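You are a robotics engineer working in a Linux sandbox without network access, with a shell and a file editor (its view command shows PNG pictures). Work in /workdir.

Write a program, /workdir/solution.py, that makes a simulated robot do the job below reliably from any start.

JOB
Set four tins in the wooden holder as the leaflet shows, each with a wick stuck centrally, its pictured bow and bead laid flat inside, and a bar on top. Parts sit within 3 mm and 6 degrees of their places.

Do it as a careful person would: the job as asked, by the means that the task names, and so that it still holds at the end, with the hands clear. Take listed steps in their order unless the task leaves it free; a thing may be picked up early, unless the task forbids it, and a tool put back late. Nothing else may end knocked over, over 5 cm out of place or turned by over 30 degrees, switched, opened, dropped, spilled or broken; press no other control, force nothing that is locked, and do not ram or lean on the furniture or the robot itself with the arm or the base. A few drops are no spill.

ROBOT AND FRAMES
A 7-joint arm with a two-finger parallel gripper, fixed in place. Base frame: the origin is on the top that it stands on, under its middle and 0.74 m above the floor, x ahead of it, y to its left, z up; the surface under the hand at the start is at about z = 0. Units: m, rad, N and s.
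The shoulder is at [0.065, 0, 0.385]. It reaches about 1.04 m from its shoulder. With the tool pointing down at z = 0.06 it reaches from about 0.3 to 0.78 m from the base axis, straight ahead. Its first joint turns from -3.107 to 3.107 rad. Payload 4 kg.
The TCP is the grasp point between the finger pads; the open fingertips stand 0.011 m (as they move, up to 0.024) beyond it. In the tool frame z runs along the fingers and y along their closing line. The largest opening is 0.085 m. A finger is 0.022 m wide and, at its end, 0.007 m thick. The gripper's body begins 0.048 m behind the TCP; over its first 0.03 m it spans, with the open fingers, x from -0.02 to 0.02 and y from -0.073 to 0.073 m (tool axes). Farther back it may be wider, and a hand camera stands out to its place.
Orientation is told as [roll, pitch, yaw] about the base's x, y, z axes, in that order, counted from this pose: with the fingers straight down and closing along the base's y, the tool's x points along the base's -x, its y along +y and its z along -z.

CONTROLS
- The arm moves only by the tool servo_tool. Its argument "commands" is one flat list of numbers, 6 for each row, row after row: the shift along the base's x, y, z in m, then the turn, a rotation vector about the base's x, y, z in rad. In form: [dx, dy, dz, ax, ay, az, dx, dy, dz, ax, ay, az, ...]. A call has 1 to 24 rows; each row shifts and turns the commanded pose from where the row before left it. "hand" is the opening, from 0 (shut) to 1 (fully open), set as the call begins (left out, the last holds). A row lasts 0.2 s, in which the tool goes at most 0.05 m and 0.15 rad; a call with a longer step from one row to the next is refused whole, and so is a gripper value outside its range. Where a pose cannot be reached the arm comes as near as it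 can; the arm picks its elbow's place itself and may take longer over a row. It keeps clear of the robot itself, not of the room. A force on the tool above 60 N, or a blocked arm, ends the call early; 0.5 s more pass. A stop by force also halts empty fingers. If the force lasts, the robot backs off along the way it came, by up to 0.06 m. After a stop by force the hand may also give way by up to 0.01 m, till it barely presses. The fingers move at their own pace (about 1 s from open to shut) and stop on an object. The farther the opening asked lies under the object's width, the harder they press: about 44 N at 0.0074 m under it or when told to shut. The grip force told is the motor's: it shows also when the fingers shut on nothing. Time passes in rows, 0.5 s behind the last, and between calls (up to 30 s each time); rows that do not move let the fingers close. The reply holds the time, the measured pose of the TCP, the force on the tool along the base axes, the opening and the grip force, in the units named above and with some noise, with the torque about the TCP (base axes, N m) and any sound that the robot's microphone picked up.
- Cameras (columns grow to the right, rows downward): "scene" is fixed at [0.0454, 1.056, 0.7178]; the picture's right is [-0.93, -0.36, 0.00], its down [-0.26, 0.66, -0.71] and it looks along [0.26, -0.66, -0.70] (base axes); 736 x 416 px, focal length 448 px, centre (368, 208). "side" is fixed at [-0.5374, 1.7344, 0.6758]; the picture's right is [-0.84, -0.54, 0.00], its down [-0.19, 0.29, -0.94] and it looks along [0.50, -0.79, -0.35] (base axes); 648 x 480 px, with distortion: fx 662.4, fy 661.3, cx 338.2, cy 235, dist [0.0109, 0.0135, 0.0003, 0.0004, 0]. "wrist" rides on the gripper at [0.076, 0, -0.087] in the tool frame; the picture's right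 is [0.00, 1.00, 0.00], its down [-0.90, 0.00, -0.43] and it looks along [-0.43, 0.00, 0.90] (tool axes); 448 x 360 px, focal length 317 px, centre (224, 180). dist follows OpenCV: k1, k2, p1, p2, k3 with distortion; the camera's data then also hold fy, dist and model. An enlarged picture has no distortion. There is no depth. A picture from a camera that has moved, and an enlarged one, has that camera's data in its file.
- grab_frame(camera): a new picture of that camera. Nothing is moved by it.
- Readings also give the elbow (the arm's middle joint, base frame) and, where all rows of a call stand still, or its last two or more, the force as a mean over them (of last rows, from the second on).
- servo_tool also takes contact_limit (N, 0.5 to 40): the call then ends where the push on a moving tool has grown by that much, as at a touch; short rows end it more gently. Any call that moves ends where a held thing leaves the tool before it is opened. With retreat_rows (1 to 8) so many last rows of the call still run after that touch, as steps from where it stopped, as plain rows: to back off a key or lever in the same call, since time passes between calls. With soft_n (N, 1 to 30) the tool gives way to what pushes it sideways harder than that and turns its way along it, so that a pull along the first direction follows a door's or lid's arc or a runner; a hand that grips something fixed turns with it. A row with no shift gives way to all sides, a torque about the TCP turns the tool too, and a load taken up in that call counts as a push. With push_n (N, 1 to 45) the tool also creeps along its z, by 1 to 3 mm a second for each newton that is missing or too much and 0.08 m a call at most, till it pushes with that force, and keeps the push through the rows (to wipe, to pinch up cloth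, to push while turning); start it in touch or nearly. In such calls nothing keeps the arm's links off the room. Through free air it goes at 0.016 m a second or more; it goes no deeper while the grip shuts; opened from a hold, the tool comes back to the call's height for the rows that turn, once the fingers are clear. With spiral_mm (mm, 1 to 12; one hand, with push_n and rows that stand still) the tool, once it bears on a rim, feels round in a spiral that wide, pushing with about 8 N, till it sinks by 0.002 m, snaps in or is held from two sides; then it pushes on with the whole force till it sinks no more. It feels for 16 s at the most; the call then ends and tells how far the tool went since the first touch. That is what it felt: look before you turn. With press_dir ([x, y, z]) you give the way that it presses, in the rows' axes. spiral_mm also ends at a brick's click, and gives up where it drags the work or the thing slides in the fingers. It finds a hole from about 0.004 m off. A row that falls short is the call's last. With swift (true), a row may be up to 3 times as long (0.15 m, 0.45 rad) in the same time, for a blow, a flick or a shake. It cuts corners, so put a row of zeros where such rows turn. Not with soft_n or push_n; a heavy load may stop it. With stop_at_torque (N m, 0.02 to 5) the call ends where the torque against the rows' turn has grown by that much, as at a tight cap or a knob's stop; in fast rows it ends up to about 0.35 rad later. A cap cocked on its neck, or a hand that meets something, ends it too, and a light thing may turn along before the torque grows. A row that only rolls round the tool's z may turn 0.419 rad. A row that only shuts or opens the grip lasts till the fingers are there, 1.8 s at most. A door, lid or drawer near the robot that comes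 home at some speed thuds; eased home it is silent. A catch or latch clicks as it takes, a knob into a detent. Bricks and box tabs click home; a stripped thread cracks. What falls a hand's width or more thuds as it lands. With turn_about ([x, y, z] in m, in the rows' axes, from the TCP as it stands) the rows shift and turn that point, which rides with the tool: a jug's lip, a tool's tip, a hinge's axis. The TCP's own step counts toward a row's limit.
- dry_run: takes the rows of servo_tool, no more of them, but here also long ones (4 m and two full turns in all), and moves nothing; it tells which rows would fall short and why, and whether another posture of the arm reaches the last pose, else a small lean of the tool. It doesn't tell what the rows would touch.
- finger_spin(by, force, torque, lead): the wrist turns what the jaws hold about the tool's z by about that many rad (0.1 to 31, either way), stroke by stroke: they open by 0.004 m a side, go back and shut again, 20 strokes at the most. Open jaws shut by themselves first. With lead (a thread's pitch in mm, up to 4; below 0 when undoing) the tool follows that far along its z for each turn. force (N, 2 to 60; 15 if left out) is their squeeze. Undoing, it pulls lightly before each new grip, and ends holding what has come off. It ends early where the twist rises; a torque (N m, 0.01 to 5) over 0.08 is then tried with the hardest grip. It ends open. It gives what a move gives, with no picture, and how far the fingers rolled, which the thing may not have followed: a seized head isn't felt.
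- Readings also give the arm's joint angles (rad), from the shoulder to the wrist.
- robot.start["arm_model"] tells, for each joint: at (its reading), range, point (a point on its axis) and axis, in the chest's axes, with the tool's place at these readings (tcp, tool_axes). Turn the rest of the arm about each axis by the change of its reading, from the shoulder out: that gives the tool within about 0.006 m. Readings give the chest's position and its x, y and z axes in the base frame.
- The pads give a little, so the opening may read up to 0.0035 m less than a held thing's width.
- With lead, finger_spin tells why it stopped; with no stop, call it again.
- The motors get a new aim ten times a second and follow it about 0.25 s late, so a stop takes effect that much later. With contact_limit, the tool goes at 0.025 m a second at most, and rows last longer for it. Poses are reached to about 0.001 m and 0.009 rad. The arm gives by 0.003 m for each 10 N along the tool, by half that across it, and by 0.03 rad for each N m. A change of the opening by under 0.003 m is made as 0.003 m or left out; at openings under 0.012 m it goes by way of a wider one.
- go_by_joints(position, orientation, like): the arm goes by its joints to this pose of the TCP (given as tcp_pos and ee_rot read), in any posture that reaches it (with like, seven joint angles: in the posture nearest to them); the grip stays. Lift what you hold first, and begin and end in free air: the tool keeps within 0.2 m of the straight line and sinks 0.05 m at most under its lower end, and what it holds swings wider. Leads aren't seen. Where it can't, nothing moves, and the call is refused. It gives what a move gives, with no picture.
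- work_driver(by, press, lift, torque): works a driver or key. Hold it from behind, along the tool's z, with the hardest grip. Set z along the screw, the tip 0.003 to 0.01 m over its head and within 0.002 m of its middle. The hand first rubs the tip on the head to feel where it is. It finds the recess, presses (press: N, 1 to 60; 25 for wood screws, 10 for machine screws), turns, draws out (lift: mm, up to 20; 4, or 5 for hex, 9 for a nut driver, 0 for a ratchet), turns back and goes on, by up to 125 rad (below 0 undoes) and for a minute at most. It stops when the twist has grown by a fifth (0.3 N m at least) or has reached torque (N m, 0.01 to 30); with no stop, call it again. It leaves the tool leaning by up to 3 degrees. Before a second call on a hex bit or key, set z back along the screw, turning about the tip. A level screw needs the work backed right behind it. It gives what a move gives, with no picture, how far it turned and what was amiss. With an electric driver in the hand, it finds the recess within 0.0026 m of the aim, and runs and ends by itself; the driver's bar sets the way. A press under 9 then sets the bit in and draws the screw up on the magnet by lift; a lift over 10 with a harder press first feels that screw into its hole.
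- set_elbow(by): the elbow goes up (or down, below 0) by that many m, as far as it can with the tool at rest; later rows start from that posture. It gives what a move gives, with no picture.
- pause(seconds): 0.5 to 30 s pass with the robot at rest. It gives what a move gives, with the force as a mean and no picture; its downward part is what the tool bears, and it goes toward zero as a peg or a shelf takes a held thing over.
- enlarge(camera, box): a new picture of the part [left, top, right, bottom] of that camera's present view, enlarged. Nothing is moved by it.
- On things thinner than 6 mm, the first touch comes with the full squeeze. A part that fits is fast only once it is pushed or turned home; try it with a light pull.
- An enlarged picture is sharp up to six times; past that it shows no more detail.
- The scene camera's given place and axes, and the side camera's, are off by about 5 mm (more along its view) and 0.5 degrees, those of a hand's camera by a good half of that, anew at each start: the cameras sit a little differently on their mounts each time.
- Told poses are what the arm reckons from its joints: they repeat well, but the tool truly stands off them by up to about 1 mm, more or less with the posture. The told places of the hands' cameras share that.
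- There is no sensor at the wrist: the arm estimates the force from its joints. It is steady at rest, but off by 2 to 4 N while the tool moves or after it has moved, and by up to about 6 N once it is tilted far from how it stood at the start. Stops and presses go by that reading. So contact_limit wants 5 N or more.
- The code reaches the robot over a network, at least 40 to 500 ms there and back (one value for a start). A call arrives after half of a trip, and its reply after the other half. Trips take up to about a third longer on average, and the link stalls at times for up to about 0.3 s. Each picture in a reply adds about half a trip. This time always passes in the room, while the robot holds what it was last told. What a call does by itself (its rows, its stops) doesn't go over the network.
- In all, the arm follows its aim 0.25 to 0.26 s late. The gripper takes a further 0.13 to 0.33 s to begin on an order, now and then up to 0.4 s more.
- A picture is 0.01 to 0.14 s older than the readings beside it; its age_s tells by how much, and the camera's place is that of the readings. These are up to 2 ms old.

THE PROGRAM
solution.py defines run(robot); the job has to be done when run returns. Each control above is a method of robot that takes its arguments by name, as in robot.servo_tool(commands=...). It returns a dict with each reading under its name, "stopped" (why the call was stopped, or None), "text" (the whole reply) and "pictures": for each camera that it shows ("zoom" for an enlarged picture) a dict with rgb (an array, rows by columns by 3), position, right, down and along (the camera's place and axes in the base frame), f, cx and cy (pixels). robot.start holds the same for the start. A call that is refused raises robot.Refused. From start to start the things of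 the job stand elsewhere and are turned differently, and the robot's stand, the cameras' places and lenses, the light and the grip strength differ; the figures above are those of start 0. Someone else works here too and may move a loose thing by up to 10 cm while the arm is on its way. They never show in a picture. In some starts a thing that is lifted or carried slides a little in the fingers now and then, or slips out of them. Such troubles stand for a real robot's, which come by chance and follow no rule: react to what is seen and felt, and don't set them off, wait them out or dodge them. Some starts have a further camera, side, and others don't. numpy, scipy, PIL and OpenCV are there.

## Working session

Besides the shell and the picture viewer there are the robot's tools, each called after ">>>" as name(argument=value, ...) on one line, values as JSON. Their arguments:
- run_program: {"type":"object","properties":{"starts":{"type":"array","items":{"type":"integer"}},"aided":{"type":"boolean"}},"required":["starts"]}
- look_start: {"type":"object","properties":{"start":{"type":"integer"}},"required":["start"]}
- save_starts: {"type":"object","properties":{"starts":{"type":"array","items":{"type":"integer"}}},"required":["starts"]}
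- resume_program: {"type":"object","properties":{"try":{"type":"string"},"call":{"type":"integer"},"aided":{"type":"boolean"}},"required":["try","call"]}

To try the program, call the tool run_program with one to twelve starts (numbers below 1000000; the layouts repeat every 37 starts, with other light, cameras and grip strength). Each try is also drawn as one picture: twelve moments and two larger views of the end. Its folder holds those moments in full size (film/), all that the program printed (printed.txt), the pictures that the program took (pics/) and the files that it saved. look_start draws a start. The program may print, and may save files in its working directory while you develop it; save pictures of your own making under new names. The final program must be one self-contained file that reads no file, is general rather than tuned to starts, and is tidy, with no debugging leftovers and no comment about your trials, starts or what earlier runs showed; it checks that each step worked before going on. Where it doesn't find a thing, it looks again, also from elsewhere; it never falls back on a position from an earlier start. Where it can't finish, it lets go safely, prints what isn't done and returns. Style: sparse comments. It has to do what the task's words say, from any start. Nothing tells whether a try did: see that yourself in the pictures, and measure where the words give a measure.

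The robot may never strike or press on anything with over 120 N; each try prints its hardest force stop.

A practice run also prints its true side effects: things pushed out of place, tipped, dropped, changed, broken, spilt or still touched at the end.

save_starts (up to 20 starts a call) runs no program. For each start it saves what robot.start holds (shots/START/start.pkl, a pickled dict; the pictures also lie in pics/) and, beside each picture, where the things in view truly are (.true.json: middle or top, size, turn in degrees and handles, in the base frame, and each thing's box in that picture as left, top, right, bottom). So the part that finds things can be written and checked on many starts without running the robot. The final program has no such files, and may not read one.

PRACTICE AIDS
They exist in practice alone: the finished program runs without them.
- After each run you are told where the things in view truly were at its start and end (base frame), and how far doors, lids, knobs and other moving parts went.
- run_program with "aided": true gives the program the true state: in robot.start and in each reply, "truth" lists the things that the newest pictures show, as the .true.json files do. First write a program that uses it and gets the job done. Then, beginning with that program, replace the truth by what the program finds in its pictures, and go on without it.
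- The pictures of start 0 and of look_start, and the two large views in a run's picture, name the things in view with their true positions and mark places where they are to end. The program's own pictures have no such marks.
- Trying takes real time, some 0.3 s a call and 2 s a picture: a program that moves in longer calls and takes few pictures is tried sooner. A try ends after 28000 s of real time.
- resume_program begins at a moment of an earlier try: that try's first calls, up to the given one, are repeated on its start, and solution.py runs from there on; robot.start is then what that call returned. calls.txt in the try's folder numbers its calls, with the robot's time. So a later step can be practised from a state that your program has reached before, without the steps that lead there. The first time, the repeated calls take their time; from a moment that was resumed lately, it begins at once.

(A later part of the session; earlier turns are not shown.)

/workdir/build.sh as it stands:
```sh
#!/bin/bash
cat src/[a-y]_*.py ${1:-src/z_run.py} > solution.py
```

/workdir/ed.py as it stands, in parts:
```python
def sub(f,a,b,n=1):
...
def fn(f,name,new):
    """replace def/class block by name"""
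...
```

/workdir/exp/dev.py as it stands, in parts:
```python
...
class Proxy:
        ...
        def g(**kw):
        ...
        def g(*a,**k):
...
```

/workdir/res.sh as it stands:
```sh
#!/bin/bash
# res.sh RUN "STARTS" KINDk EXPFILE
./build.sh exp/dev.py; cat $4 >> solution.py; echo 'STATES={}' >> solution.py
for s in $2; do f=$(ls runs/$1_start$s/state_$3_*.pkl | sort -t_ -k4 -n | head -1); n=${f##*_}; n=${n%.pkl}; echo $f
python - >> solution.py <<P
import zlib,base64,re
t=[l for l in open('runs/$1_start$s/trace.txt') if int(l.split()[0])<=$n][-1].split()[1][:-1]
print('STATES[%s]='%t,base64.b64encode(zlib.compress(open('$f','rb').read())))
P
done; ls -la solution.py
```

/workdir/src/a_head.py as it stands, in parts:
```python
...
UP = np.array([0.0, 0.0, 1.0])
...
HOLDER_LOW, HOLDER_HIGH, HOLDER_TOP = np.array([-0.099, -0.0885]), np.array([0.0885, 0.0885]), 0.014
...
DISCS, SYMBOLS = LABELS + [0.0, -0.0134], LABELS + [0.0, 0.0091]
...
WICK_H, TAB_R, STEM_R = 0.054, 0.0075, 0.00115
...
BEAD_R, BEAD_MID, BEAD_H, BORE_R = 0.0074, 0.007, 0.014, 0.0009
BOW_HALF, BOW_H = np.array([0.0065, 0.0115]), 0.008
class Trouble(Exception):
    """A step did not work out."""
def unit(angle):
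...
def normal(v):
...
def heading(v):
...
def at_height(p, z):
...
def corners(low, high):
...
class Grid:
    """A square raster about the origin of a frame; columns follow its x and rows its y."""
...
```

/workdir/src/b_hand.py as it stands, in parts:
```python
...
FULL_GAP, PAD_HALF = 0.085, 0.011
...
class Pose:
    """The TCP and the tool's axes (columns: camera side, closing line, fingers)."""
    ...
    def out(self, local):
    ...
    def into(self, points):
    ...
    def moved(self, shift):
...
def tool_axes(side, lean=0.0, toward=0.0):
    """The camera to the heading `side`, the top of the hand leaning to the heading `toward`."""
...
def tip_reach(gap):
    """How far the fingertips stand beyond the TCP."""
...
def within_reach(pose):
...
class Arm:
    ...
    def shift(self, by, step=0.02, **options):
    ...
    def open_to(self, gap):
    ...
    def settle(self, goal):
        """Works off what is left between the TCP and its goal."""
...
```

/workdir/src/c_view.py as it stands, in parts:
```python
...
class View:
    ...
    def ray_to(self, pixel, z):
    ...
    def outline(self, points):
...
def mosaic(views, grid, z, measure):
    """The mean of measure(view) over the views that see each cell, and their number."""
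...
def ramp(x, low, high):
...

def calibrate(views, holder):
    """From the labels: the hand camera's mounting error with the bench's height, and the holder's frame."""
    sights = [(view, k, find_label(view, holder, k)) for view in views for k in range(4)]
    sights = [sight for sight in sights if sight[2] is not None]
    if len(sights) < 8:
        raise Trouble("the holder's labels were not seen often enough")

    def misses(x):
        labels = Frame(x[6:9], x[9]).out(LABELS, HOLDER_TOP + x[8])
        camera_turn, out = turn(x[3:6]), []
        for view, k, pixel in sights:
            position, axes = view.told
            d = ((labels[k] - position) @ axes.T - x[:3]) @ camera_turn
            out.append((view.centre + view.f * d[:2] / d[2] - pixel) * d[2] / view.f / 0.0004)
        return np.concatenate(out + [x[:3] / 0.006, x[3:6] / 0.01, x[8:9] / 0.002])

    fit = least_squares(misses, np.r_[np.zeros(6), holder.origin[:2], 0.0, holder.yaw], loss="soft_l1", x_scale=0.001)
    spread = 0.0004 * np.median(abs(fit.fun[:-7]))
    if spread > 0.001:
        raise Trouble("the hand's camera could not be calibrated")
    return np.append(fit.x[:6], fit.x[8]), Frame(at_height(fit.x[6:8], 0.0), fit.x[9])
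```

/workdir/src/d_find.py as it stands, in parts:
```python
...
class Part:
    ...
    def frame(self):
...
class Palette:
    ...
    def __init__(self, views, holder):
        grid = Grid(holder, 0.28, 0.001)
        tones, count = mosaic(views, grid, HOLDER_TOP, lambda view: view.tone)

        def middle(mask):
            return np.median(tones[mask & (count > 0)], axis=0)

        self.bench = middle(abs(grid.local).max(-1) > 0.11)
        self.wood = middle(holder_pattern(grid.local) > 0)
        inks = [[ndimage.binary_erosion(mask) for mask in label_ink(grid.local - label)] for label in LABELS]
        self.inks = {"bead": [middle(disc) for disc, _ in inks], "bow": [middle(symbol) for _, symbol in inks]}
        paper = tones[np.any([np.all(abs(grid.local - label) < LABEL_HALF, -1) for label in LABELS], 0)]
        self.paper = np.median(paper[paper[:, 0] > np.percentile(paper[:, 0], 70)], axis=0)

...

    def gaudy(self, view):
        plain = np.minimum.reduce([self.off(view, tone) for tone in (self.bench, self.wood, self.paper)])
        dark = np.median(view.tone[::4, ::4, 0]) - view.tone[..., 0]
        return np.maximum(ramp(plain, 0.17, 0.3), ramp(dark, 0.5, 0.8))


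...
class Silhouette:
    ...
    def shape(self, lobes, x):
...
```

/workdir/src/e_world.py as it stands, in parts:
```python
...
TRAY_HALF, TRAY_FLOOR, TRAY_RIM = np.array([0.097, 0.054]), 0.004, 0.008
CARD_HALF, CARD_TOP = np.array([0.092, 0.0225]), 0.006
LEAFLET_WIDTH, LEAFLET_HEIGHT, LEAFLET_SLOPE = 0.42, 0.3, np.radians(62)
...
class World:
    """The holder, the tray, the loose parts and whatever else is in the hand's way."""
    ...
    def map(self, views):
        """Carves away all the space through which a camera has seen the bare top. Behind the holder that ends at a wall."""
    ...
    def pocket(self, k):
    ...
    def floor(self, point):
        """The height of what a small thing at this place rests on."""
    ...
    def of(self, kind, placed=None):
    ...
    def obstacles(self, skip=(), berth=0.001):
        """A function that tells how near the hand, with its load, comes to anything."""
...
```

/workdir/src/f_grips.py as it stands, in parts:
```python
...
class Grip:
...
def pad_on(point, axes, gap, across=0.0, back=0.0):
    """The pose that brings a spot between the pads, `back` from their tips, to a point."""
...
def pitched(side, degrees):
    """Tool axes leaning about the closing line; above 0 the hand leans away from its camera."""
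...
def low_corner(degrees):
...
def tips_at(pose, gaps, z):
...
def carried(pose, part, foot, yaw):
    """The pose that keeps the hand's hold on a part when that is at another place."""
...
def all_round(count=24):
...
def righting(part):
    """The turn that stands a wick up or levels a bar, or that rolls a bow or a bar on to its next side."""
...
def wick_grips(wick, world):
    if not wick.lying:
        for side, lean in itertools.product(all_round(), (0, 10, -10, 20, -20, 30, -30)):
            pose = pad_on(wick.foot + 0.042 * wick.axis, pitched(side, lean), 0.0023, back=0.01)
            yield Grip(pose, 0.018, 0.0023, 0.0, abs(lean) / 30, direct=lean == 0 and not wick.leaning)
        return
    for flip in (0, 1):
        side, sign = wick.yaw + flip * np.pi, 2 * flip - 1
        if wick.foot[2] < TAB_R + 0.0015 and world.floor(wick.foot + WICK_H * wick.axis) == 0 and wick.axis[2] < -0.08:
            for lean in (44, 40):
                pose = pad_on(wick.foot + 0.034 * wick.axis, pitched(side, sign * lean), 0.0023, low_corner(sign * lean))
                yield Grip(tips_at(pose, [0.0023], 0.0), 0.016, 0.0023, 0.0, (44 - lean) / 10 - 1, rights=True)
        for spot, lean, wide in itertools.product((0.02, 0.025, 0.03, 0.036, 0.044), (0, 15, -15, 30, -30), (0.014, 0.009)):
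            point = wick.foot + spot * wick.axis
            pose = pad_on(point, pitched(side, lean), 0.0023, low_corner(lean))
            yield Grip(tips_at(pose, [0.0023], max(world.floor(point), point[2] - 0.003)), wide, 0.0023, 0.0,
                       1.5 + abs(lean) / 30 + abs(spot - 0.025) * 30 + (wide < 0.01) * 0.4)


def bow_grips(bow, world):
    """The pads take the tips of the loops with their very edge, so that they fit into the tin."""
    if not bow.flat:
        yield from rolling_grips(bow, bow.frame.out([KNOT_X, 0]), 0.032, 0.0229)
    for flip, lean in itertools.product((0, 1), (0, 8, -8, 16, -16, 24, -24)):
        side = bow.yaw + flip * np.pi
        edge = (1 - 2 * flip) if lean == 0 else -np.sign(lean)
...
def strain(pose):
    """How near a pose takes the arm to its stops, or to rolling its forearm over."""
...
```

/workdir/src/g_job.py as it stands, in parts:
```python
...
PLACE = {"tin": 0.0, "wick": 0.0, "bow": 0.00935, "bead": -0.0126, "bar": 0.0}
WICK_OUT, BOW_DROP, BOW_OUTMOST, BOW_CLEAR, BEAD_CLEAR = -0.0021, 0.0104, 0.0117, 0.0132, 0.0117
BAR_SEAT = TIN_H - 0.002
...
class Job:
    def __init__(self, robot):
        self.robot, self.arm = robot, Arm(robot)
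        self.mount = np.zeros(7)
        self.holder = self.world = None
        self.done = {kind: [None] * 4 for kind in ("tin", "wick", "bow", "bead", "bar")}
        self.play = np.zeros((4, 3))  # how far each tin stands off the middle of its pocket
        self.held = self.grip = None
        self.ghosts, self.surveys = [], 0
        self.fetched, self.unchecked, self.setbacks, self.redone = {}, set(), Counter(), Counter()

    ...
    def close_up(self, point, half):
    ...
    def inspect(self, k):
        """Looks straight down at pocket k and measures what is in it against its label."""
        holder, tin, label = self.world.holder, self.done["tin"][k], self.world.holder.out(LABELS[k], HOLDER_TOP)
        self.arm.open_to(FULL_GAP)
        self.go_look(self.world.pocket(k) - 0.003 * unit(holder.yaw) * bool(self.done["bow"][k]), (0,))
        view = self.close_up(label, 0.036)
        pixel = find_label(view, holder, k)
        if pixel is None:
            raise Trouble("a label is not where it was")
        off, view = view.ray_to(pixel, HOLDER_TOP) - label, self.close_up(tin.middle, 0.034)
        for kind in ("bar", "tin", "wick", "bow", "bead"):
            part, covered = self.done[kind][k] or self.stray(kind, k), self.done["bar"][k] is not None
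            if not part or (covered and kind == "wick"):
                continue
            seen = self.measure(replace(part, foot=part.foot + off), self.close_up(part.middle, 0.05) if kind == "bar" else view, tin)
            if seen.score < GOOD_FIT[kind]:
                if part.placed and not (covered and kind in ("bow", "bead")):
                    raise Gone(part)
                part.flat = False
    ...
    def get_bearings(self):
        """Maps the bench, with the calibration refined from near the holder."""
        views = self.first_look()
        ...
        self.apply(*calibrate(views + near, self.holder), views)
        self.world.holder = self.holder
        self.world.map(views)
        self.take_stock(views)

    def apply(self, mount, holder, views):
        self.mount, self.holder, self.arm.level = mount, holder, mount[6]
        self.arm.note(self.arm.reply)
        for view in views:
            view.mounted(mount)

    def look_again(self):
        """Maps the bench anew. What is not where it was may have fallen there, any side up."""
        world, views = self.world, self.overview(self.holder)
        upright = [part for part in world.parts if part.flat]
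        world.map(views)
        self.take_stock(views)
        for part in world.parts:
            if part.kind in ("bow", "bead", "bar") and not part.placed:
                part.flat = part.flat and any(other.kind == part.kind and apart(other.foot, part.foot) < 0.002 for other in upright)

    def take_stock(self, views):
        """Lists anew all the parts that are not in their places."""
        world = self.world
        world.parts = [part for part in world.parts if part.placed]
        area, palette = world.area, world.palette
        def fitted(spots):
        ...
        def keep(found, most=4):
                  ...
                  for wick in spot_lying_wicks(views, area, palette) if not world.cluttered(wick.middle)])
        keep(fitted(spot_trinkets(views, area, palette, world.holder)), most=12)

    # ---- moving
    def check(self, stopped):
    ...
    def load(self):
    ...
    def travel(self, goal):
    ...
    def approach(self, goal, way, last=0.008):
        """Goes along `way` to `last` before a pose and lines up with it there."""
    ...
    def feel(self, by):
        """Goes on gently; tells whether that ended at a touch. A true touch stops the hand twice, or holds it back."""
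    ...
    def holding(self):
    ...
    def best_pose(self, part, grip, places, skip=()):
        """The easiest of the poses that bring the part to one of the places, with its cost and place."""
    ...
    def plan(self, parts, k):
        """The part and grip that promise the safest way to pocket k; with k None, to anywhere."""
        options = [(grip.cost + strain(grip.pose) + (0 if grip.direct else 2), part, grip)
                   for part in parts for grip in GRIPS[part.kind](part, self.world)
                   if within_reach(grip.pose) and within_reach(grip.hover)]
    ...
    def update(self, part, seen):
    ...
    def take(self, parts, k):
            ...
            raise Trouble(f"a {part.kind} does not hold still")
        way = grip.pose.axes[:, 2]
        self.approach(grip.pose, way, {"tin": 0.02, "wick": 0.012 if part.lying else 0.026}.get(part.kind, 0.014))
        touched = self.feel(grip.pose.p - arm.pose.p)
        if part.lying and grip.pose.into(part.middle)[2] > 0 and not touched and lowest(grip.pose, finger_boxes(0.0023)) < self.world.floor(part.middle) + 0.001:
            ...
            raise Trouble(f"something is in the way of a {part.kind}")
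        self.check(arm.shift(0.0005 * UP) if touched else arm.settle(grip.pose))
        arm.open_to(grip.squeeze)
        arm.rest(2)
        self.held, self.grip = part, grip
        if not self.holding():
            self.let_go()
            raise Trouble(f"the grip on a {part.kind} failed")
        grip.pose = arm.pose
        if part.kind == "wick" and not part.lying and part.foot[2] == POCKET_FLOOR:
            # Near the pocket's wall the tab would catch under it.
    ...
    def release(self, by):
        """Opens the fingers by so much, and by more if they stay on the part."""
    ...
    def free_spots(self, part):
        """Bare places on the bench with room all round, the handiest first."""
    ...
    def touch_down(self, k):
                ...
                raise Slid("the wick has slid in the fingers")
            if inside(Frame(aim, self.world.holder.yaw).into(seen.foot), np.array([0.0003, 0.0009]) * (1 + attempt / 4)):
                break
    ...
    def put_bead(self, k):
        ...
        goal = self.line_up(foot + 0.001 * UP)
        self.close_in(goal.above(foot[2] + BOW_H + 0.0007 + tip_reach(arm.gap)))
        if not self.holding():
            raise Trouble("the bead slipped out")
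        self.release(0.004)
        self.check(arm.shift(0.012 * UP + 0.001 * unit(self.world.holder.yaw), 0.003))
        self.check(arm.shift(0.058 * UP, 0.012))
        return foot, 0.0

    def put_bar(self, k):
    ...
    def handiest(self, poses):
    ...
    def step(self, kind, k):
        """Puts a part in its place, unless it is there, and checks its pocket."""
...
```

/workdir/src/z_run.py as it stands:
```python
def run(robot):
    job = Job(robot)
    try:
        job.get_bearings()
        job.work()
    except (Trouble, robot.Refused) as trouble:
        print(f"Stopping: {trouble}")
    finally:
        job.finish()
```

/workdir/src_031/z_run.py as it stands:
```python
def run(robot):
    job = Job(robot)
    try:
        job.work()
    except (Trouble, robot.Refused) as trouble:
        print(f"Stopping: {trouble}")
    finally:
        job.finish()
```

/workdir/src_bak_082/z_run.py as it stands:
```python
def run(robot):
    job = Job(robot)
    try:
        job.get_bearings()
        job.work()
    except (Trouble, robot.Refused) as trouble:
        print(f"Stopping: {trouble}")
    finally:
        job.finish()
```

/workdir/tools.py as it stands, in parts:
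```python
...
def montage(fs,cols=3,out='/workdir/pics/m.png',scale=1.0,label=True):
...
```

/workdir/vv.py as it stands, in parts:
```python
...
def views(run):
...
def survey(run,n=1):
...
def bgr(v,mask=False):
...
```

```bash
cd /workdir && python - <<'E'
from ed import *
sub('c_view','''def calibrate(views, holder):
    """From the labels: the hand camera's mounting error with the bench's height, and the holder's frame."""''','''def calibrate(views, holder, level=None):
    """From the labels: the hand camera's mounting error, the bench's height unless that is known, and the holder's frame."""''')
sub('c_view','''x[3:6] / 0.01, x[8:9] / 0.002])

    fit = least_squares(misses, np.r_[np.zeros(6), holder.origin[:2], 0.0, holder.yaw], loss''','''x[3:6] / 0.01, (x[8:9] - height) / doubt])

    height, doubt = (0.0, 0.002) if level is None else (level, 0.00002)
    fit = least_squares(misses, np.r_[np.zeros(6), holder.origin[:2], height, holder.yaw], loss''')
sub('g_job','''        self.world.holder = self.holder
        self.world.map(views)
        self.take_stock(views)

    def apply(self, mount, holder, views):
        self.mount, self.holder, self.arm.level = mount, holder, mount[6]
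''','''        self.world.map(views)
        self.take_stock(views)
        self.apply(*calibrate(views + near, self.holder, self.feel_level()), views)

    def feel_level(self):
        """The bench's height as the shut fingers feel it on the floors of the empty pockets, or None."""
        arm, rises = self.arm, []
        arm.open_to(0.0)
        for k in range(4):
            pose = self.handiest([pad_on(self.world.pocket(k), tool_axes(side), 0.0) for side in self.holder.yaw + all_round(4)])
            if self.world.obstacles()(pose.moved(0.012 * UP), 0.0) > 0.002:
                self.travel(pose.moved(0.03 * UP))
                self.approach(pose, -UP, 0.006)
                if self.feel(-0.011 * UP) and abs(arm.pose.p[2] - pose.p[2]) < 0.003:
                    rises.append(arm.pose.p[2] - pose.p[2])
                self.check(arm.shift(0.03 * UP))
        return arm.level + np.median(rises) if rises else None

    def apply(self, mount, holder, views):
        self.mount, self.holder, self.arm.level = mount, holder, mount[6]
        if self.world:
            self.world.holder = holder
''')
# label fallback
sub('g_job','''        if pixel is None:
            raise Trouble("a label is not where it was")
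        off, view = view.ray_to(pixel, HOLDER_TOP) - label, self.close_up(tin.middle, 0.034)
''','''        if pixel is not None:
            self.label_errors[k] = view.ray_to(pixel, HOLDER_TOP) - label
        off, view = self.label_errors[k], self.close_up(tin.middle, 0.034)
''')
sub('g_job','''        self.held = self.grip = None
''','''        self.label_errors = np.zeros((4, 3))  # how far off its place the camera shows each label
        self.held = self.grip = None
''')
# bead release
sub('g_job','''foot[2] + BOW_H + 0.0007 + tip_reach(arm.gap)''','''foot[2] + BOW_H + 0.0012 + tip_reach(arm.gap)''')
sub('g_job','''        self.release(0.004)
        self.check(arm.shift(0.012 * UP + 0.001 * unit(self.world.holder.yaw), 0.003))
        self.check(arm.shift(0.058 * UP, 0.012))
''','''        self.release(0.004)
        self.check(arm.shift(0.0055 * UP + 0.0005 * unit(self.world.holder.yaw), 0.002))
        arm.open_to(arm.gap - 0.0036)  # lest they wedge in the tin and lift it
        self.check(arm.shift(0.065 * UP, 0.008))
''')
sub('g_job','WICK_OUT, BOW_DROP, BOW_OUTMOST, BOW_CLEAR, BEAD_CLEAR = -0.0021,','WICK_OUT, BOW_DROP, BOW_OUTMOST, BOW_CLEAR, BEAD_CLEAR = -0.002,')
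sub('g_job','np.array([0.0003, 0.0009]) * (1 + attempt / 4)','np.array([0.0003, 0.0006]) * (1 + attempt / 4)')
# lying wick: stay down
sub('g_job','''        self.check(arm.shift(0.0005 * UP) if touched else arm.settle(grip.pose))
''','''        if not touched:
            self.check(arm.settle(grip.pose))
        elif not part.lying or grip.rights:
            self.check(arm.shift(0.0005 * UP))
''')
# trinkets on the holder
sub('d_find','''        self.inks = {"bead"''','''        self.holder = holder
        self.inks = {"bead"''')
sub('d_find','''        return np.maximum(ramp(plain, 0.17, 0.3), ramp(dark, 0.5, 0.8))
''','''        gaudy = np.maximum(ramp(plain, 0.17, 0.3), ramp(dark, 0.5, 0.8))
        for kind, places, half in (("bead", DISCS, np.full(2, BEAD_R)), ("bow", SYMBOLS, BOW_HALF + 0.0015)):
            for place, ink in zip(places, self.inks[kind]):
                printed = view.outline(self.holder.out(place + corners(-half, half), HOLDER_TOP))
                hues, way = (view.tone[printed] - self.paper)[:, 1:], (ink - self.paper)[1:]
                faded = np.outer(np.clip(hues @ way / (way @ way + 1e-9), 0, 1.1), way)
                gaudy[printed] *= np.linalg.norm(hues - faded, axis=1) > 0.15 + 0.15 * np.linalg.norm(faded, axis=1)
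        return gaudy
''')
sub('d_find','''    def gaudy(self, view):
''','''    def gaudy(self, view):
        """Vivid or dark, and not by the print of a label."""
''')
fn('d_find','spot_trinkets','''
def spot_trinkets(views, grid, z, palette):
    """Bows and beads with their middles near the height z, told apart by their shape."""
    gaudy, _ = mosaic(views, grid, z, palette.gaudy)
    tones, _ = mosaic(views, grid, z, lambda view: view.tone)
    blobs, _ = ndimage.label(cv2.morphologyEx(np.uint8(gaudy > 0.5), cv2.MORPH_OPEN, np.ones((3, 3))))
    found = []
    for k, box in enumerate(ndimage.find_objects(blobs), 1):
        mask = ndimage.binary_fill_holes(blobs[box] == k)
        if not 100e-6 < mask.sum() * grid.step ** 2 < 340e-6:
            continue
        cells = np.argwhere(mask)[:, ::-1] + [box[1].start, box[0].start]
        sizes, ways = np.linalg.eigh(np.cov(cells.T * grid.step))
        short, long = np.sqrt(sizes)
        if short > 0.0023 and long < 0.008:
            tone = np.median(tones[box][ndimage.binary_erosion(mask)], axis=0)
            found.append(Part("bow" if long > 1.3 * short else "bead", grid.place(*cells.mean(0)),
                              grid.frame.yaw + heading(ways[:, 0]), tone=tone))
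    return found
''')
sub('g_job','''        keep(fitted(spot_trinkets(views, area, palette, world.holder)), most=12)
''','''        low = spot_trinkets(views, Grid(*area, 0.0008), 0.009, palette)
        high = spot_trinkets(views, Grid(world.holder, 0.12, 0.0008), HOLDER_TOP + 0.006, palette)
        keep(fitted([p for p in low if world.floor(p.foot) < HOLDER_TOP] + [p for p in high if world.floor(p.foot) > TRAY_FLOOR]), most=12)
''')
E
cat lib.py | head -20; ls runs/082_start14/survey* runs/077_start17/survey* runs/077_start14/survey* | tr '\n' ' '
```

```text
import glob
exec(compile(''.join(open(f).read() for f in sorted(glob.glob('/workdir/src/[a-y]_*.py'))),'solution','exec'))
import pickle
def load(s,run='*'):
    f=sorted(glob.glob(f'/workdir/runs/{run}_start{s}/data.pkl'))[-1]
    D,o,yaw=pickle.load(open(f,'rb'))
    D=[(t,stitch([[dict(p,rgb=p['rgb'][y:y+360,x:x+448]) for x in (0,448)] for y in (0,360)]) if p['rgb'].shape[0]>360 else p,P,A,g) for t,p,P,A,g in D]
    V=[(tag,View(p,g).mounted(np.zeros(7))) for tag,p,P,A,g in D]
    S=[v for t,v in V if t=='survey']; C=[v for t,v in V if t=='cal']
    h,sc=find_holder(C[0],o,0.03,0.001,yaw+np.radians(np.arange(-5,5.1,1)))
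    return S,C,h
def loadcal(s,run='*'):
    S,C,h=load(s,run); e,h=calibrate(S+C,h)
    for v in S+C: v.mounted(e)
    return S,C,h
runs/077_start14/survey1.pkl runs/077_start14/survey2.pkl runs/077_start14/survey3.pkl runs/077_start14/survey4.pkl runs/077_start14/survey5.pkl runs/077_start14/survey6.pkl runs/077_start14/survey7.pkl runs/077_start14/survey8.pkl runs/077_start14/survey9.pkl runs/077_start17/survey1.pkl runs/077_start17/survey2.pkl runs/077_start17/survey3.pkl runs/077_start17/survey4.pkl runs/077_start17/survey5.pkl runs/077_start17/survey6.pkl runs/077_start17/survey7.pkl runs/077_start17/survey8.pkl runs/077_start17/survey9.pkl runs/082_start14/survey1.pkl runs/082_start14/survey2.pkl runs/082_start14/survey3.pkl runs/082_start14/survey4.pkl runs/082_start14/survey5.pkl runs/082_start14/survey6.pkl runs/082_start14/survey7.pkl runs/082_start14/survey8.pkl runs/082_start14/survey9.pkl 
```

```bash
cd /workdir && cat > stock.py <<'E'
from vv import *
import sys,time
def stock(run,n):
    V,h=survey('runs/'+run,n); job=Job.__new__(Job); job.ghosts=[]; job.world=World(V,h); t=time.time(); job.take_stock(V)
    return job,V,h
if __name__=='__main__':
    for a in sys.argv[1:]:
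        run,n=a.split(':'); job,V,h=stock(run,n); w=job.world
        print(a,{k:len(w.of(k)) for k in('tin','wick','bow','bead','bar')},[(p.kind,*np.round(h.into(p.foot)*1000).astype(int).tolist(),round(p.foot[2]*1000),round(float(p.score),2)) for p in w.parts if p.kind in('bow','bead') and w.floor(p.foot)!=TRAY_FLOOR],flush=True)
E
python stock.py 082_start14:1 082_start14:2 082_start14:3 077_start17:2 077_start14:2 082_start16:1 082_start13:1 082_start19:1
```

```text
082_start14:1 {'tin': 4, 'wick': 4, 'bow': 4, 'bead': 4, 'bar': 4} []
082_start14:2 {'tin': 4, 'wick': 4, 'bow': 4, 'bead': 4, 'bar': 4} [('bead', -88, 58, 14, 0.9), ('bow', -34, -45, 8, 0.84), ('bow', 58, -43, 8, 0.84), ('bow', 58, 43, 8, 0.8), ('bow', -35, 44, 8, 0.77)]
082_start14:3 {'tin': 4, 'wick': 4, 'bow': 3, 'bead': 4, 'bar': 4} [('bead', -88, 58, 14, 0.91), ('bow', 57, -43, 8, 0.83), ('bow', -35, -44, 8, 0.81), ('bow', -35, 44, 8, 0.77)]
077_start17:2 {'tin': 4, 'wick': 4, 'bow': 4, 'bead': 4, 'bar': 4} [('bead', -60, 45, 8, 0.93), ('bow', 57, -43, 8, 0.85), ('bow', -35, -44, 8, 0.84), ('bow', -35, 41, 8, 0.83), ('bow', 57, 43, 8, 0.8)]
077_start14:2 {'tin': 4, 'wick': 4, 'bow': 3, 'bead': 4, 'bar': 4} []
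082_start16:1 {'tin': 4, 'wick': 4, 'bow': 4, 'bead': 4, 'bar': 4} []
082_start13:1 {'tin': 4, 'wick': 4, 'bow': 4, 'bead': 4, 'bar': 4} []
082_start19:1 {'tin': 4, 'wick': 4, 'bow': 4, 'bead': 4, 'bar': 4} []
```

```bash
cd /workdir && grep -B6 -m1 "label is not" runs/077_start17/log.txt | tr -s ' ' | cut -c1-170; python - <<'E'
from vv import *
V,h=views('runs/077_start17'); n=len(V); print(n)
montage([bgr(V[k],True) for k in (n-3,n-2,n-1)],3,scale=0.7)
E
```

```text
3063s took gap 0.0145 19.0 q [ 0.6 0.9 0.1 1.8 -0.1 0.5 0. ]
3067s look #245 tin [-45.75 43.43 6. ] yaw 45.0 sc 1.00 d [0.36 0.15] 0.0 TRUE [-45.17 43.26 19. ] yaw 113 tilt 0
3067s look #246 bead [-61.98 42.77 71.58] yaw 63.3 sc 0.94 d [-0.05 -0.51] 0.0 TRUE [-61.44 42.55 79. ] yaw 8 tilt 2
3078s glide left -0.48
3086s glide left -0.62
3093s glide left -0.55
!! bead 1: a label is not where it was
255
```

View /workdir/pics/m.png

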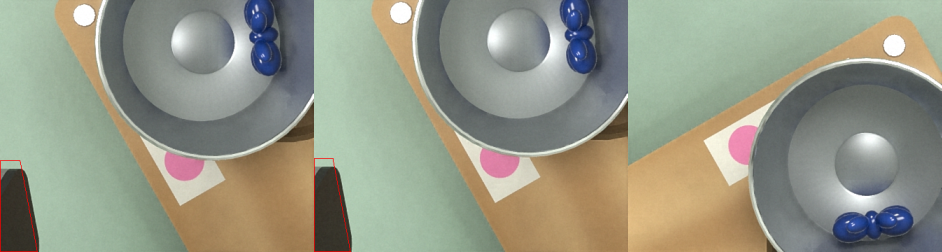

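```bash
cd /workdir && cat > exp/wk.py <<'E'
def experiment(job,log):
    job.world.palette.holder=job.holder
    for _ in range(5):
        if job.done['wick'][3]: break
        job.step('wick',3)
E
./res.sh 082 18 wick3 exp/wk.py
```

```text
runs/082_start18/state_wick3_590.pkl
-rw-r--r-- 1 agent agent 618423 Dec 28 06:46 solution.py
```

>>> resume_program(try="082_start18", call=590, aided=true)

```text
start 18: the program ran to its end; ended at 1410 s after 567 calls; force stops 0; side effects: none; picture: runs/086_start18/film.png
truly, at the start (base frame, m): unwicked tin middle [0.275, 0.641, 0.013], turned -128.0 degrees; tabbed wick middle [0.224, 0.185, 0.007], turned -180.0 degrees; puffy black bow middle [0.301, 0.297, 0.008], turned -80.0 degrees; large yellow bead middle [0.259, 0.251, 0.011], turned -90.0 degrees; wick bar middle [0.483, 0.8, 0.006], turned 164.0 degrees; unwicked tin middle [0.138, 0.767, 0.013], turned -87.0 degrees; tabbed wick middle [0.183, 0.239, 0.035], turned 54.0 degrees; puffy red bow middle [0.217, 0.297, 0.008], turned -105.0 degrees; large green bead middle [0.343, 0.251, 0.011], turned -90.0 degrees; wick bar middle [0.409, 0.701, 0.006], turned 129.0 degrees; unwicked tin middle [0.069, 0.47, 0.013], turned -53.0 degrees; tabbed wick middle [0.413, 0.248, 0.004], turned -84.0 degrees; puffy blue bow middle [0.343, 0.297, 0.008], turned -90.0 degrees; large pink bead middle [0.217, 0.251, 0.011], turned -90.0 degrees; wick bar middle [0.359, 0.79, 0.006], turned -70.0 degrees; unwicked tin middle [0.163, 0.635, 0.013], turned 75.0 degrees
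truly, at the end (base frame, m): unwicked tin middle [0.332, 0.493, 0.019], turned -144.0 degrees; tabbed wick middle [0.23, 0.185, 0.007], turned 179.0 degrees; puffy black bow middle [0.301, 0.297, 0.008], turned -80.0 degrees; large yellow bead middle [0.259, 0.251, 0.011], turned -90.0 degrees; wick bar middle [0.483, 0.8, 0.006], turned 164.0 degrees; unwicked tin middle [0.239, 0.407, 0.019], turned -118.0 degrees; tabbed wick middle [0.33, 0.494, 0.035], turned 80.0 degrees; puffy red bow middle [0.217, 0.297, 0.008], turned -105.0 degrees; large green bead middle [0.343, 0.251, 0.011], turned -90.0 degrees; wick bar middle [0.409, 0.701, 0.006], turned 129.0 degrees; unwicked tin middle [0.24, 0.494, 0.019], turned -71.0 degrees; tabbed wick middle [0.33, 0.407, 0.035], turned 57.0 degrees; puffy blue bow middle [0.343, 0.297, 0.008], turned -90.0 degrees; large pink bead middle [0.217, 0.251, 0.011], turned -90.0 degrees; wick bar middle [0.359, 0.79, 0.006], turned -70.0 degrees; unwicked tin middle [0.332, 0.407, 0.019], turned 63.0 degrees
wick 4: the grip on a wick failed
wick 4: the arm was stopped: stopped in row 3: the held thing left the tool; the commanded pose is now the measured one
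wick 4: the grip on a wick failed
wick 4: the arm was stopped: stopped in row 3: the held thing left the tool; the commanded pose is now the measured one
wick 4: the arm was stopped: stopped in row 3: the held thing left the tool; the commanded pose is now the measured one
Not done: wick 4, bow 1, bow 2, bow 3, bow 4, bead 1, bead 2, bead 3, bead 4, bar 1, bar 2, bar 3, bar 4
real 439
```

```bash
cd /workdir; ./tr 086 18 1 400 | grep -B2 -A2 -E "\] 0\.0 *$" | grep -v "^--" | sed 's/ q \[[^]]*\]//' | cut -c1-130 | head -24; grep -E "PLAN|look" runs/086_start18/log.txt | tr -s ' ' | cut -c1-190 | head -6
```

```text
15 765s 1 [-0.1 0.1 0.7 0 0 0] -> [224.5 194.6 30.7] [4 -1 -1562] F [1 1 -0] 0.014 
16 766s 1 [0.1 -0.5 0.1 0 0 0] -> [224.9 193.8 30.7] [4 -1 -1564] F [1 2 -0] 0.014 
17 767s 1 [0 0 0 0 0 0] -> [225.2 193.8 31.4] [4 0 -1564] F [1 1 2] 0.0 
18 768s 2 [0 0 0 0 0 0] -> [225.2 193.8 31.3] [4 0 -1564] F [1 2 2] 0.0 
19 770s 6 [-0.3 -0 65 0 0 0] -> [225.1 193.9 95.4] [4 0 -1562] F [1 1 0] 0.0 
20 771s 3 [0 0 40 0 0 0] -> [224.9 193.7 135.4] [4 -1 -1564] F [2 -0 -1] 0.0 
21 773s 1 [0 0 0 0 0 0] -> [224.9 193.8 135.2] [4 -1 -1562] F [2 -0 -1] 0.0852 
22 775s 5 [0 0 175.4 0 0 0] -> [224.8 193.7 311] [5 -1 -1564] F [0 -0 0] 0.0852 
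129 903s 1 [-0 -0 0.7 0 0 0] -> [225.9 193.3 30.3] [0 0 -1557] F [1 -0 -1] 0.014 
130 904s 1 [-0.2 -0.2 0.3 0 0 0] -> [225.8 193.2 30.1] [0 0 -1557] F [1 -0 -1] 0.014 
131 906s 1 [0 0 0 0 0 0] -> [225.6 193.2 31.2] [0 2 -1557] F [1 -0 1] 0.0 
132 906s 2 [0 0 0 0 0 0] -> [225.6 193.3 31.1] [0 2 -1557] F [1 -0 1] 0.0 
133 907s 6 [0 -0.1 65 0 0 0] -> [225.2 193.4 53] [0 2 -1557] F [0 -1 -1] 0.0 stopped in row 3: the held thing left the tool; the c
134 909s 3 [0 0 40 0 0 0] -> [225.5 193.6 93.6] [2 2 -1557] F [1 -2 0] 0.0 
135 911s 1 [0 0 0 0 0 0] -> [225.4 193.4 93.1] [2 0 -1557] F [1 -2 0] 0.0852 
136 913s 6 [0 0 217.5 0 0 0] -> [225 193 310] [2 4 -1557] F [-1 -2 -0] 0.0852 
239 1025s 1 [0 0 -2 0 0 0] -> [225.3 192.1 29.6] [2 2 -1546] F [1 0 1] 0.014 stopped in row 1: the force on the tool changed by as
240 1027s 1 [0 0 0 0 0 0] -> [225.4 192.3 31.6] [2 2 -1546] F [1 0 0] 0.0 stopped in row 1: the held thing left the tool; the comm
241 1028s 2 [0 0 0 0 0 0] -> [225.6 192.4 31.7] [2 2 -1546] F [1 -0 0] 0.0 
242 1030s 6 [-0.1 -0.1 65 0 0 0] -> [225.7 192.6 96.7] [4 3 -1546] F [0 -1 -1] 0.0 
243 1031s 3 [0 0 40 0 0 0] -> [225.8 192.3 136.6] [4 2 -1546] F [1 -2 -1] 0.0 
244 1033s 1 [0 0 0 0 0 0] -> [225.8 192.3 136.3] [2 2 -1546] F [1 -2 -1] 0.0852 
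245 1035s 5 [0 0 174.3 0 0 0] -> [225.4 192.5 310.9] [5 5 -1546] F [0 0 -1] 0.0852 
350 1149s 5 [0.4 -0.2 -12.5 0 0 0] -> [229.2 187.9 30.7] [0 -2 -1566] F [1 0 -0] 0.0144 
744s PLAN 3 wick [ -61.47 -238.29 7.67] yaw -89.5 ax [ 0.01 -1. 0.01] sc 0.80 cost 1.65 direct False rights False lean [ 0. -0. 0.] twist 0.72 w 0.014
753s PLAN 3 wick [ -61.74 -236.33 7.05] yaw -89.5 ax [ 0.01 -1. -0.01] sc 0.87 cost 1.65 direct False rights False lean [ 0. -0. 0.] twist 0.71 w 0.014
759s look #2 wick [ -61.62 -236.28 7.05] yaw -89.5 ax [ 0.01 -1. -0.02] sc 1.00 d [0.12 0.05] -0.0 TRUE [ -62.2 -264.91 7. ] yaw -90 tilt 90
852s PLAN 3 wick [ -61.07 -238.52 6.8 ] yaw -89.0 ax [ 0.02 -1. -0.01] sc 0.73 cost 1.65 direct False rights False lean [ 0. -0. 0.] twist 0.73 w 0.014
893s PLAN 3 wick [ -61.06 -237.15 7.5 ] yaw -89.0 ax [ 0.02 -1. -0.03] sc 0.83 cost 1.65 direct False rights False lean [ 0. -0. 0.] twist 0.73 w 0.014
898s look #5 wick [ -61.06 -237.04 7.51] yaw -89.0 ax [ 0.02 -1. -0.04] sc 1.00 d [-0. 0.11] 0.0 TRUE [ -61.2 -264.91 7. ] yaw -89 tilt 90
```

```bash
cd /workdir && python - <<'E'
from ed import *
sub('f_grips','''                       1.5 + abs(lean) / 30 + abs(spot - 0.025) * 30 + (wide < 0.01) * 0.4)
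''','''                       1.5 + abs(lean) / 30 + abs(spot - 0.025) * 30 + (wide < 0.01) * 0.4
                       + 3 * ramp(point[2] - world.floor(point), 0.003, 0.002))  # the pads ride up on a stem that lies flat
        for across, lean in itertools.product((0.0, 0.007, -0.007), (0, 15, -15, 30, -30)):
            pose = pad_on(wick.foot + 0.0008 * wick.axis, pitched(side, lean), 2 * TAB_R, across)
            under = max(world.floor(point) for point in pose.out(corners((-PAD_HALF, -0.018, 0.02), (PAD_HALF, 0.018, 0.02))))
            pose = tips_at(pose, [2 * TAB_R], max(under + 0.0005, wick.foot[2] - 0.004))
            if pose.into(wick.foot)[2] < tip_reach(2 * TAB_R) - 0.0005 and abs(pose.into(wick.foot)[0]) < 0.009:
                yield Grip(pose, 0.021, 0.0146, 0.012, 2.6 + abs(lean) / 30 + 30 * abs(across))
''')
sub('g_job','''        options = [(grip.cost + strain(grip.pose) + (0 if grip.direct else 2), part, grip)
''','''        def misgiving(pose):
            return sum(np.linalg.norm(pose.p - failed.p) < 0.008 and np.linalg.norm(pose.axes - failed.axes) < 0.6
                       for failed in self.failed_grips)

        options = [(grip.cost + strain(grip.pose) + (0 if grip.direct else 2) + misgiving(grip.pose), part, grip)
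''')
sub('g_job','''        way = grip.pose.axes[:, 2]
        self.approach(grip.pose, way,''','''        way = grip.pose.axes[:, 2]
        self.failed_grips.append(grip.pose)
        self.approach(grip.pose, way,''')
sub('g_job','''        if not self.holding():
            raise Trouble(f"the {part.kind} slipped out")

    def in_hand''','''        if not self.holding():
            raise Trouble(f"the {part.kind} slipped out")
        self.failed_grips.pop()

    def in_hand''')
sub('g_job','self.ghosts, self.surveys = [], 0','self.ghosts, self.failed_grips, self.surveys = [], [], 0')
sub('g_job','''        if not touched:
            self.check(arm.settle(grip.pose))
        elif not part.lying or grip.rights:
            self.check(arm.shift(0.0005 * UP))
''','''        self.check(arm.shift(0.0005 * UP) if touched else arm.settle(grip.pose))
''')
E
./res.sh 082 18 wick3 exp/wk.py
```

```text
runs/082_start18/state_wick3_590.pkl
-rw-r--r-- 1 agent agent 619405 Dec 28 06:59 solution.py
```

>>> resume_program(try="082_start18", call=590, aided=true)

```text
start 18: the program ran to its end; ended at 1188 s after 356 calls; force stops 0; side effects: none; picture: runs/087_start18/film.png
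truly, at the start (base frame, m): unwicked tin middle [0.275, 0.641, 0.013], turned -128.0 degrees; tabbed wick middle [0.224, 0.185, 0.007], turned -180.0 degrees; puffy black bow middle [0.301, 0.297, 0.008], turned -80.0 degrees; large yellow bead middle [0.259, 0.251, 0.011], turned -90.0 degrees; wick bar middle [0.483, 0.8, 0.006], turned 164.0 degrees; unwicked tin middle [0.138, 0.767, 0.013], turned -87.0 degrees; tabbed wick middle [0.183, 0.239, 0.035], turned 54.0 degrees; puffy red bow middle [0.217, 0.297, 0.008], turned -105.0 degrees; large green bead middle [0.343, 0.251, 0.011], turned -90.0 degrees; wick bar middle [0.409, 0.701, 0.006], turned 129.0 degrees; unwicked tin middle [0.069, 0.47, 0.013], turned -53.0 degrees; tabbed wick middle [0.413, 0.248, 0.004], turned -84.0 degrees; puffy blue bow middle [0.343, 0.297, 0.008], turned -90.0 degrees; large pink bead middle [0.217, 0.251, 0.011], turned -90.0 degrees; wick bar middle [0.359, 0.79, 0.006], turned -70.0 degrees; unwicked tin middle [0.163, 0.635, 0.013], turned 75.0 degrees
truly, at the end (base frame, m): unwicked tin middle [0.332, 0.493, 0.019], turned -144.0 degrees; tabbed wick middle [0.238, 0.408, 0.035], turned -132.0 degrees; puffy black bow middle [0.301, 0.297, 0.008], turned -80.0 degrees; large yellow bead middle [0.259, 0.251, 0.011], turned -90.0 degrees; wick bar middle [0.483, 0.8, 0.006], turned 164.0 degrees; unwicked tin middle [0.24, 0.407, 0.019], turned -117.0 degrees; tabbed wick middle [0.33, 0.494, 0.035], turned 80.0 degrees; puffy red bow middle [0.217, 0.297, 0.008], turned -105.0 degrees; large green bead middle [0.343, 0.251, 0.011], turned -90.0 degrees; wick bar middle [0.409, 0.701, 0.006], turned 129.0 degrees; unwicked tin middle [0.24, 0.494, 0.019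], turned -71.0 degrees; tabbed wick middle [0.33, 0.407, 0.035], turned 57.0 degrees; puffy blue bow middle [0.343, 0.297, 0.008], turned -90.0 degrees; large pink bead middle [0.217, 0.251, 0.011], turned -90.0 degrees; wick bar middle [0.359, 0.79, 0.006], turned -70.0 degrees; unwicked tin middle [0.332, 0.407, 0.019], turned 63.0 degrees
wick 4: the arm was stopped: stopped in row 3: the held thing left the tool; the commanded pose is now the measured one
wick 4: there is no room to set a wick down
Not done: bow 1, bow 2, bow 3, bow 4, bead 1, bead 2, bead 3, bead 4, bar 1, bar 2, bar 3, bar 4
real 235
```

```bash
cd /workdir && SKIP="glide|feel" ./cl 087 18 0 2000 175 | grep -v "^ " | head -34
```

```text
744s PLAN 3 wick [ -61.47 -238.29 7.67] yaw -89.5 ax [ 0.01 -1. 0.01] sc 0.80 cost 2.81 direct False twist 0.69 w 0.021
753s PLAN 3 wick [ -61.63 -236.61 6.99] yaw -89.5 ax [ 0.01 -1. -0.02] sc 0.88 cost 4.65 direct False twist 0.71 w 0.014
759s look #2 wick [ -61.69 -236.44 6.99] yaw -89.5 ax [ 0.01 -1. -0.02] sc 1.00 d [-0.06 0.17] 0.1 TRUE [ -62.2 -264.91 7. ] yaw -90 tilt 90
764s STOP stopped in row 1: the force on the tool changed by as much as was asked
768s STOP stopped in row 3: the held thing left the tool
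!! wick 4 in row 3: the held thing left the tool
850s STOCK 77 
850s PLAN 3 wick [ -59.34 -238.26 6.81] yaw -90.3 ax [-0.01 -1. -0.01] sc 0.78 cost 5.15 direct False lean [-15. 0. 0.] twist 0.56 w 0.014
891s PLAN 3 wick [ -59.62 -237.2 7.52] yaw -90.3 ax [-0.01 -1. -0.02] sc 0.83 cost 2.81 direct False twist 0.68 w 0.021
896s look #5 wick [ -59.33 -236.77 7.53] yaw -90.4 ax [-0.01 -1. -0.04] sc 0.99 d [0.28 0.43] -0.1 TRUE [ -60.2 -264.91 7. ] yaw -91 tilt 90
907s took gap 0.014 16.9
922s parked
922s PLAN 3 wick [-263.38 -93.51 7.5 ] yaw 30.0 ax [ 0.86 0.5 -0.12] sc 0.99 cost -1.0 direct False rights True lean [-22. 38. 0.] twist 2.46 w 0.016
929s PLAN 3 wick [-262.31 -92.02 6.07] yaw 30.5 ax [ 0.86 0.5 -0.12] sc 0.84 cost -1.0 direct False rights True lean [-22. 38. 0.] twist 2.47 w 0.016
938s look #8 wick [-260.95 -91.8 6.07] yaw 30.8 ax [ 0.85 0.51 -0.12] sc 0.86 d [1.36 0.21] 0.3 TRUE [-238.29 -77.99 4. ] yaw 17 tilt 97
949s took gap 0.0024 24.8
!! wick 4: there is no room to set a wick down
1021s STOCK 178 
1021s PLAN 3 wick [-245.38 -79.14 5.45] yaw 26.7 ax [ 0.89 0.45 -0.09] sc 0.95 cost -1.0 direct False rights True lean [-20. 39. 0.] twist 2.45 w 0.016
1062s PLAN 3 wick [-244.24 -78.88 5.33] yaw 27.2 ax [ 0.89 0.45 -0.1 ] sc 0.94 cost -1.0 direct False rights True lean [-20. 39. 0.] twist 2.45 w 0.016
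1074s look #11 wick [-244.21 -79.01 5.33] yaw 27.2 ax [ 0.88 0.45 -0.1 ] sc 0.87 d [ 0.03 -0.13] 0.1 TRUE [-221.29 -66.98 4. ] yaw 20 tilt 97
1086s took gap 0.0024 24.6
1103s parked
1103s PLAN 3 wick [-240. -80. 0.] yaw -90.0 ax [0. 0. 1.] sc 0.87 cost 0.0 twist -0.04 w 0.018
1108s look #12 wick [-240.88 -77.92 0.01] yaw -90.0 ax [-0. 0.01 1. ] sc 0.97 d [-0.88 2.08] 0.0 TRUE [-241.29 -77.99 27. ] yaw -44 tilt 0
1118s took gap 0.0024 24.8
1121s look #13 tin [-46.67 -42.48 6. ] yaw 0.0 sc 1.00 d [-0.24 0.48] 0.0 TRUE [-47.3 -42.9 19. ] yaw -28 tilt 0
1121s look #14 wick [-47.84 -42.74 42.62] yaw -89.9 ax [-0. 0.01 1. ] sc 0.96 d [0.35 0.79] 0.0 TRUE [-48.3 -43.9 70. ] yaw -44 tilt 0
1139s STOP stopped in row 3: the force on the tool changed by as much as was asked
1140s STOP stopped in row 3: the force on the tool changed by as much as was asked
1140s look #15 tin [-46.88 -41.79 6. ] yaw 0.0 sc 1.00 d [-0.22 0.69] 0.0 TRUE [-46.3 -42.9 19. ] yaw -28 tilt 0
1140s look #16 wick [-48.8 -43.21 8. ] yaw -89.3 ax [-0.01 0.01 1. ] sc 0.91 d [0.08 0.43] 0.0 TRUE [-48.3 -43.9 35. ] yaw -43 tilt 0
1148s STOP stopped in row 3: the force on the tool changed by as much as was asked
1149s STOP stopped in row 2: the force on the tool changed by as much as was asked
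```

```bash
cd /workdir && ls runs/087_start18/state*; cat > st.py <<'E'
from vv import *
class UP_(pickle.Unpickler):
    def persistent_load(self,name): return globals()[name]
def state(f):
    job=Job.__new__(Job); job.__dict__.update(UP_(open(f,'rb')).load()); job.held=None; job.failed_grips=[]; return job
E
python - <<'E'
from st import *
import glob
f=sorted(glob.glob('runs/087_start18/state_wick3*'),key=lambda s:int(s.split('_')[-1][:-4]))[2]
job=state(f); w=job.world; h=job.holder
part=w.of('wick',False)[0]; print(h.into(part.foot))
part.foot=h.out([-.26095,-.0918],.00607); part.yaw=h.yaw+np.radians(30.8); part.axis=normal(np.array([.85,.51,-.12])); print(part.axis,heading(part.axis),part.yaw)
gs=[g for g in wick_grips(part,w) if g.rights and within_reach(g.pose)]
for grip in gs:
    spin=righting(part); g=replace(grip,pose=Pose(part.foot+spin@(grip.pose.p-part.foot),spin@grip.pose.axes)); goal=replace(part,axis=UP.copy())
    print(np.degrees(grip.pose.tilt),grip.pose.twist,np.degrees(g.pose.tilt))
    for spot in job.free_spots(part)[:40:3]:
        places=[(at_height(spot,0.0007),a) for a in all_round(12)]
        print('  ',h.into(spot),round(job.best_pose(goal,g,places,[part])[0],2),sum(within_reach(carried(g.pose,goal,*p)) for p in places),end=';')
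    print()
E
```

```text
runs/087_start18/state_wick3_1.pkl
runs/087_start18/state_wick3_113.pkl
runs/087_start18/state_wick3_139.pkl
runs/087_start18/state_wick3_255.pkl
runs/087_start18/state_wick3_286.pkl
[-0.26 -0.09]
[ 0.85  0.51 -0.12] 0.5404195002705842 0.5371049951870912
[-22.51  37.8    0.  ] -0.6697261902574443 [ 27.35 -45.29   0.  ]
   [-0.26 -0.08] 0.33 6;   [-0.24 -0.06] 0.34 6;   [-0.28 -0.08] 0.31 6;   [-0.24 -0.04] 0.33 6;   [-0.2  -0.04] 0.36 6;   [-0.2  -0.02] 0.89 7;   [-0.26 -0.02] 0.31 7;   [-0.24 -0.  ] 0.32 7;   [-0.2   0.02] 0.34 8;   [-0.24  0.02] 0.31 8;   [-0.2   0.04] 0.34 8;   [-0.24 -0.1 ] 0.35 6;   [-0.22 -0.1 ] 0.37 6;   [-0.2 -0.1] 0.47 6;
[-20.47  34.37   0.  ] -0.6914020271275234 [ 29.4  -48.72   0.  ]
   [-0.26 -0.08] 0.33 6;   [-0.24 -0.06] 0.34 6;   [-0.28 -0.08] 0.32 6;   [-0.24 -0.04] 0.34 6;   [-0.2  -0.04] 0.9 6;   [-0.2  -0.02] 1.74 6;   [-0.26 -0.02] 0.31 7;   [-0.24 -0.  ] 0.32 7;   [-0.2   0.02] 0.82 7;   [-0.24  0.02] 0.32 8;   [-0.2   0.04] 0.34 8;   [-0.24 -0.1 ] 0.36 6;   [-0.22 -0.1 ] 0.38 6;   [-0.2 -0.1] 0.91 6;
[-22.51  37.8    0.  ] 2.471866463332349 [ 27.35 -45.29   0.  ]
   [-0.26 -0.08] 7.47 9;   [-0.24 -0.06] 7.47 9;   [-0.28 -0.08] 7.47 9;   [-0.24 -0.04] 7.47 9;   [-0.2  -0.04] 7.47 9;   [-0.2  -0.02] 7.47 9;   [-0.26 -0.02] 7.47 9;   [-0.24 -0.  ] 11.68 8;   [-0.2   0.02] 8.42 8;   [-0.24  0.02] 8.59 8;   [-0.2   0.04] 8.43 8;   [-0.24 -0.1 ] 7.47 9;   [-0.22 -0.1 ] 7.47 9;   [-0.2 -0.1] 7.47 9;
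[-20.47  34.37   0.  ] 2.4501906264622697 [ 29.4  -48.72   0.  ]
   [-0.26 -0.08] 17.4 9;   [-0.24 -0.06] 17.4 9;   [-0.28 -0.08] 17.4 9;   [-0.24 -0.04] 17.4 8;   [-0.2  -0.04] 17.4 8;   [-0.2  -0.02] 25.09 7;   [-0.26 -0.02] 17.4 8;   [-0.24 -0.  ] 18.41 7;   [-0.2   0.02] 18.33 7;   [-0.24  0.02] 18.5 8;   [-0.2   0.04] 17.4 8;   [-0.24 -0.1 ] 17.4 9;   [-0.22 -0.1 ] 17.4 9;   [-0.2 -0.1] 17.4 9;
```

```bash
cd /workdir && python - <<'E'
from ed import *
sub('f_grips','''            for lean in (44, 40):
                pose = pad_on(wick.foot + 0.034 * wick.axis, pitched(side, sign * lean), 0.0023, low_corner(sign * lean))
                yield Grip(tips_at(pose, [0.0023], 0.0), 0.016, 0.0023, 0.0, (44 - lean) / 10 - 1, rights=True)
''','''            for lean, cost in ((52, -0.9), (49, -0.5)) if flip else ((-44, -1.0), (-40, -0.6)):
                pose = pad_on(wick.foot + 0.034 * wick.axis, pitched(side, lean), 0.0023, low_corner(lean))
                yield Grip(tips_at(pose, [0.0023], 0.0), 0.016, 0.0023, 0.0, cost, rights=True)
''')
sub('f_grips','''    for flip in (0, 1):
        side, sign = wick.yaw + flip * np.pi, 2 * flip - 1
''','''    for flip in (0, 1):
        side = wick.yaw + flip * np.pi
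''')
sub('f_grips','tip_reach(2 * TAB_R) - 0.0005 and','tip_reach(2 * TAB_R) and')
sub('e_world','np.array([0.092, 0.0225]), 0.006','np.array([0.092, 0.0225]), 0.0053')
E
./build.sh exp/dev.py; python - <<'E'
from st import *
import glob
f=sorted(glob.glob('runs/087_start18/state_wick3*'),key=lambda s:int(s.split('_')[-1][:-4]))[2]
job=state(f); w=job.world; h=job.holder
part=w.of('wick',False)[0]
part.foot=h.out([-.26095,-.0918],.00607); part.yaw=h.yaw+np.radians(30.8); part.axis=normal(np.array([.85,.51,-.12]))
for grip in [g for g in wick_grips(part,w) if g.rights]:
    spin=righting(part); g=replace(grip,pose=Pose(part.foot+spin@(grip.pose.p-part.foot),spin@grip.pose.axes)); goal=replace(part,axis=UP.copy())
    print(round(w.obstacles([part])(grip.pose,grip.wide),4),within_reach(grip.pose),[round(job.best_pose(goal,g,[(at_height(spot,0.0007),a) for a in all_round(12)],[part])[0],2) for spot in job.free_spots(part)[:20:3]])
E
```

```text
-0.0024 True [np.float64(0.33), np.float64(0.34), np.float64(0.31), np.float64(0.33), np.float64(0.36), np.float64(0.89), np.float64(0.31)]
0.0031 True [np.float64(0.33), np.float64(0.34), np.float64(0.32), np.float64(0.34), np.float64(0.9), np.float64(1.74), np.float64(0.31)]
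0.0189 True [np.float64(0.0), np.float64(0.0), np.float64(0.0), np.float64(0.0), np.float64(0.0), np.float64(0.0), np.float64(0.0)]
0.0244 True [np.float64(0.0), np.float64(0.0), np.float64(0.0), np.float64(0.0), np.float64(0.0), np.float64(0.0), np.float64(0.0)]
```

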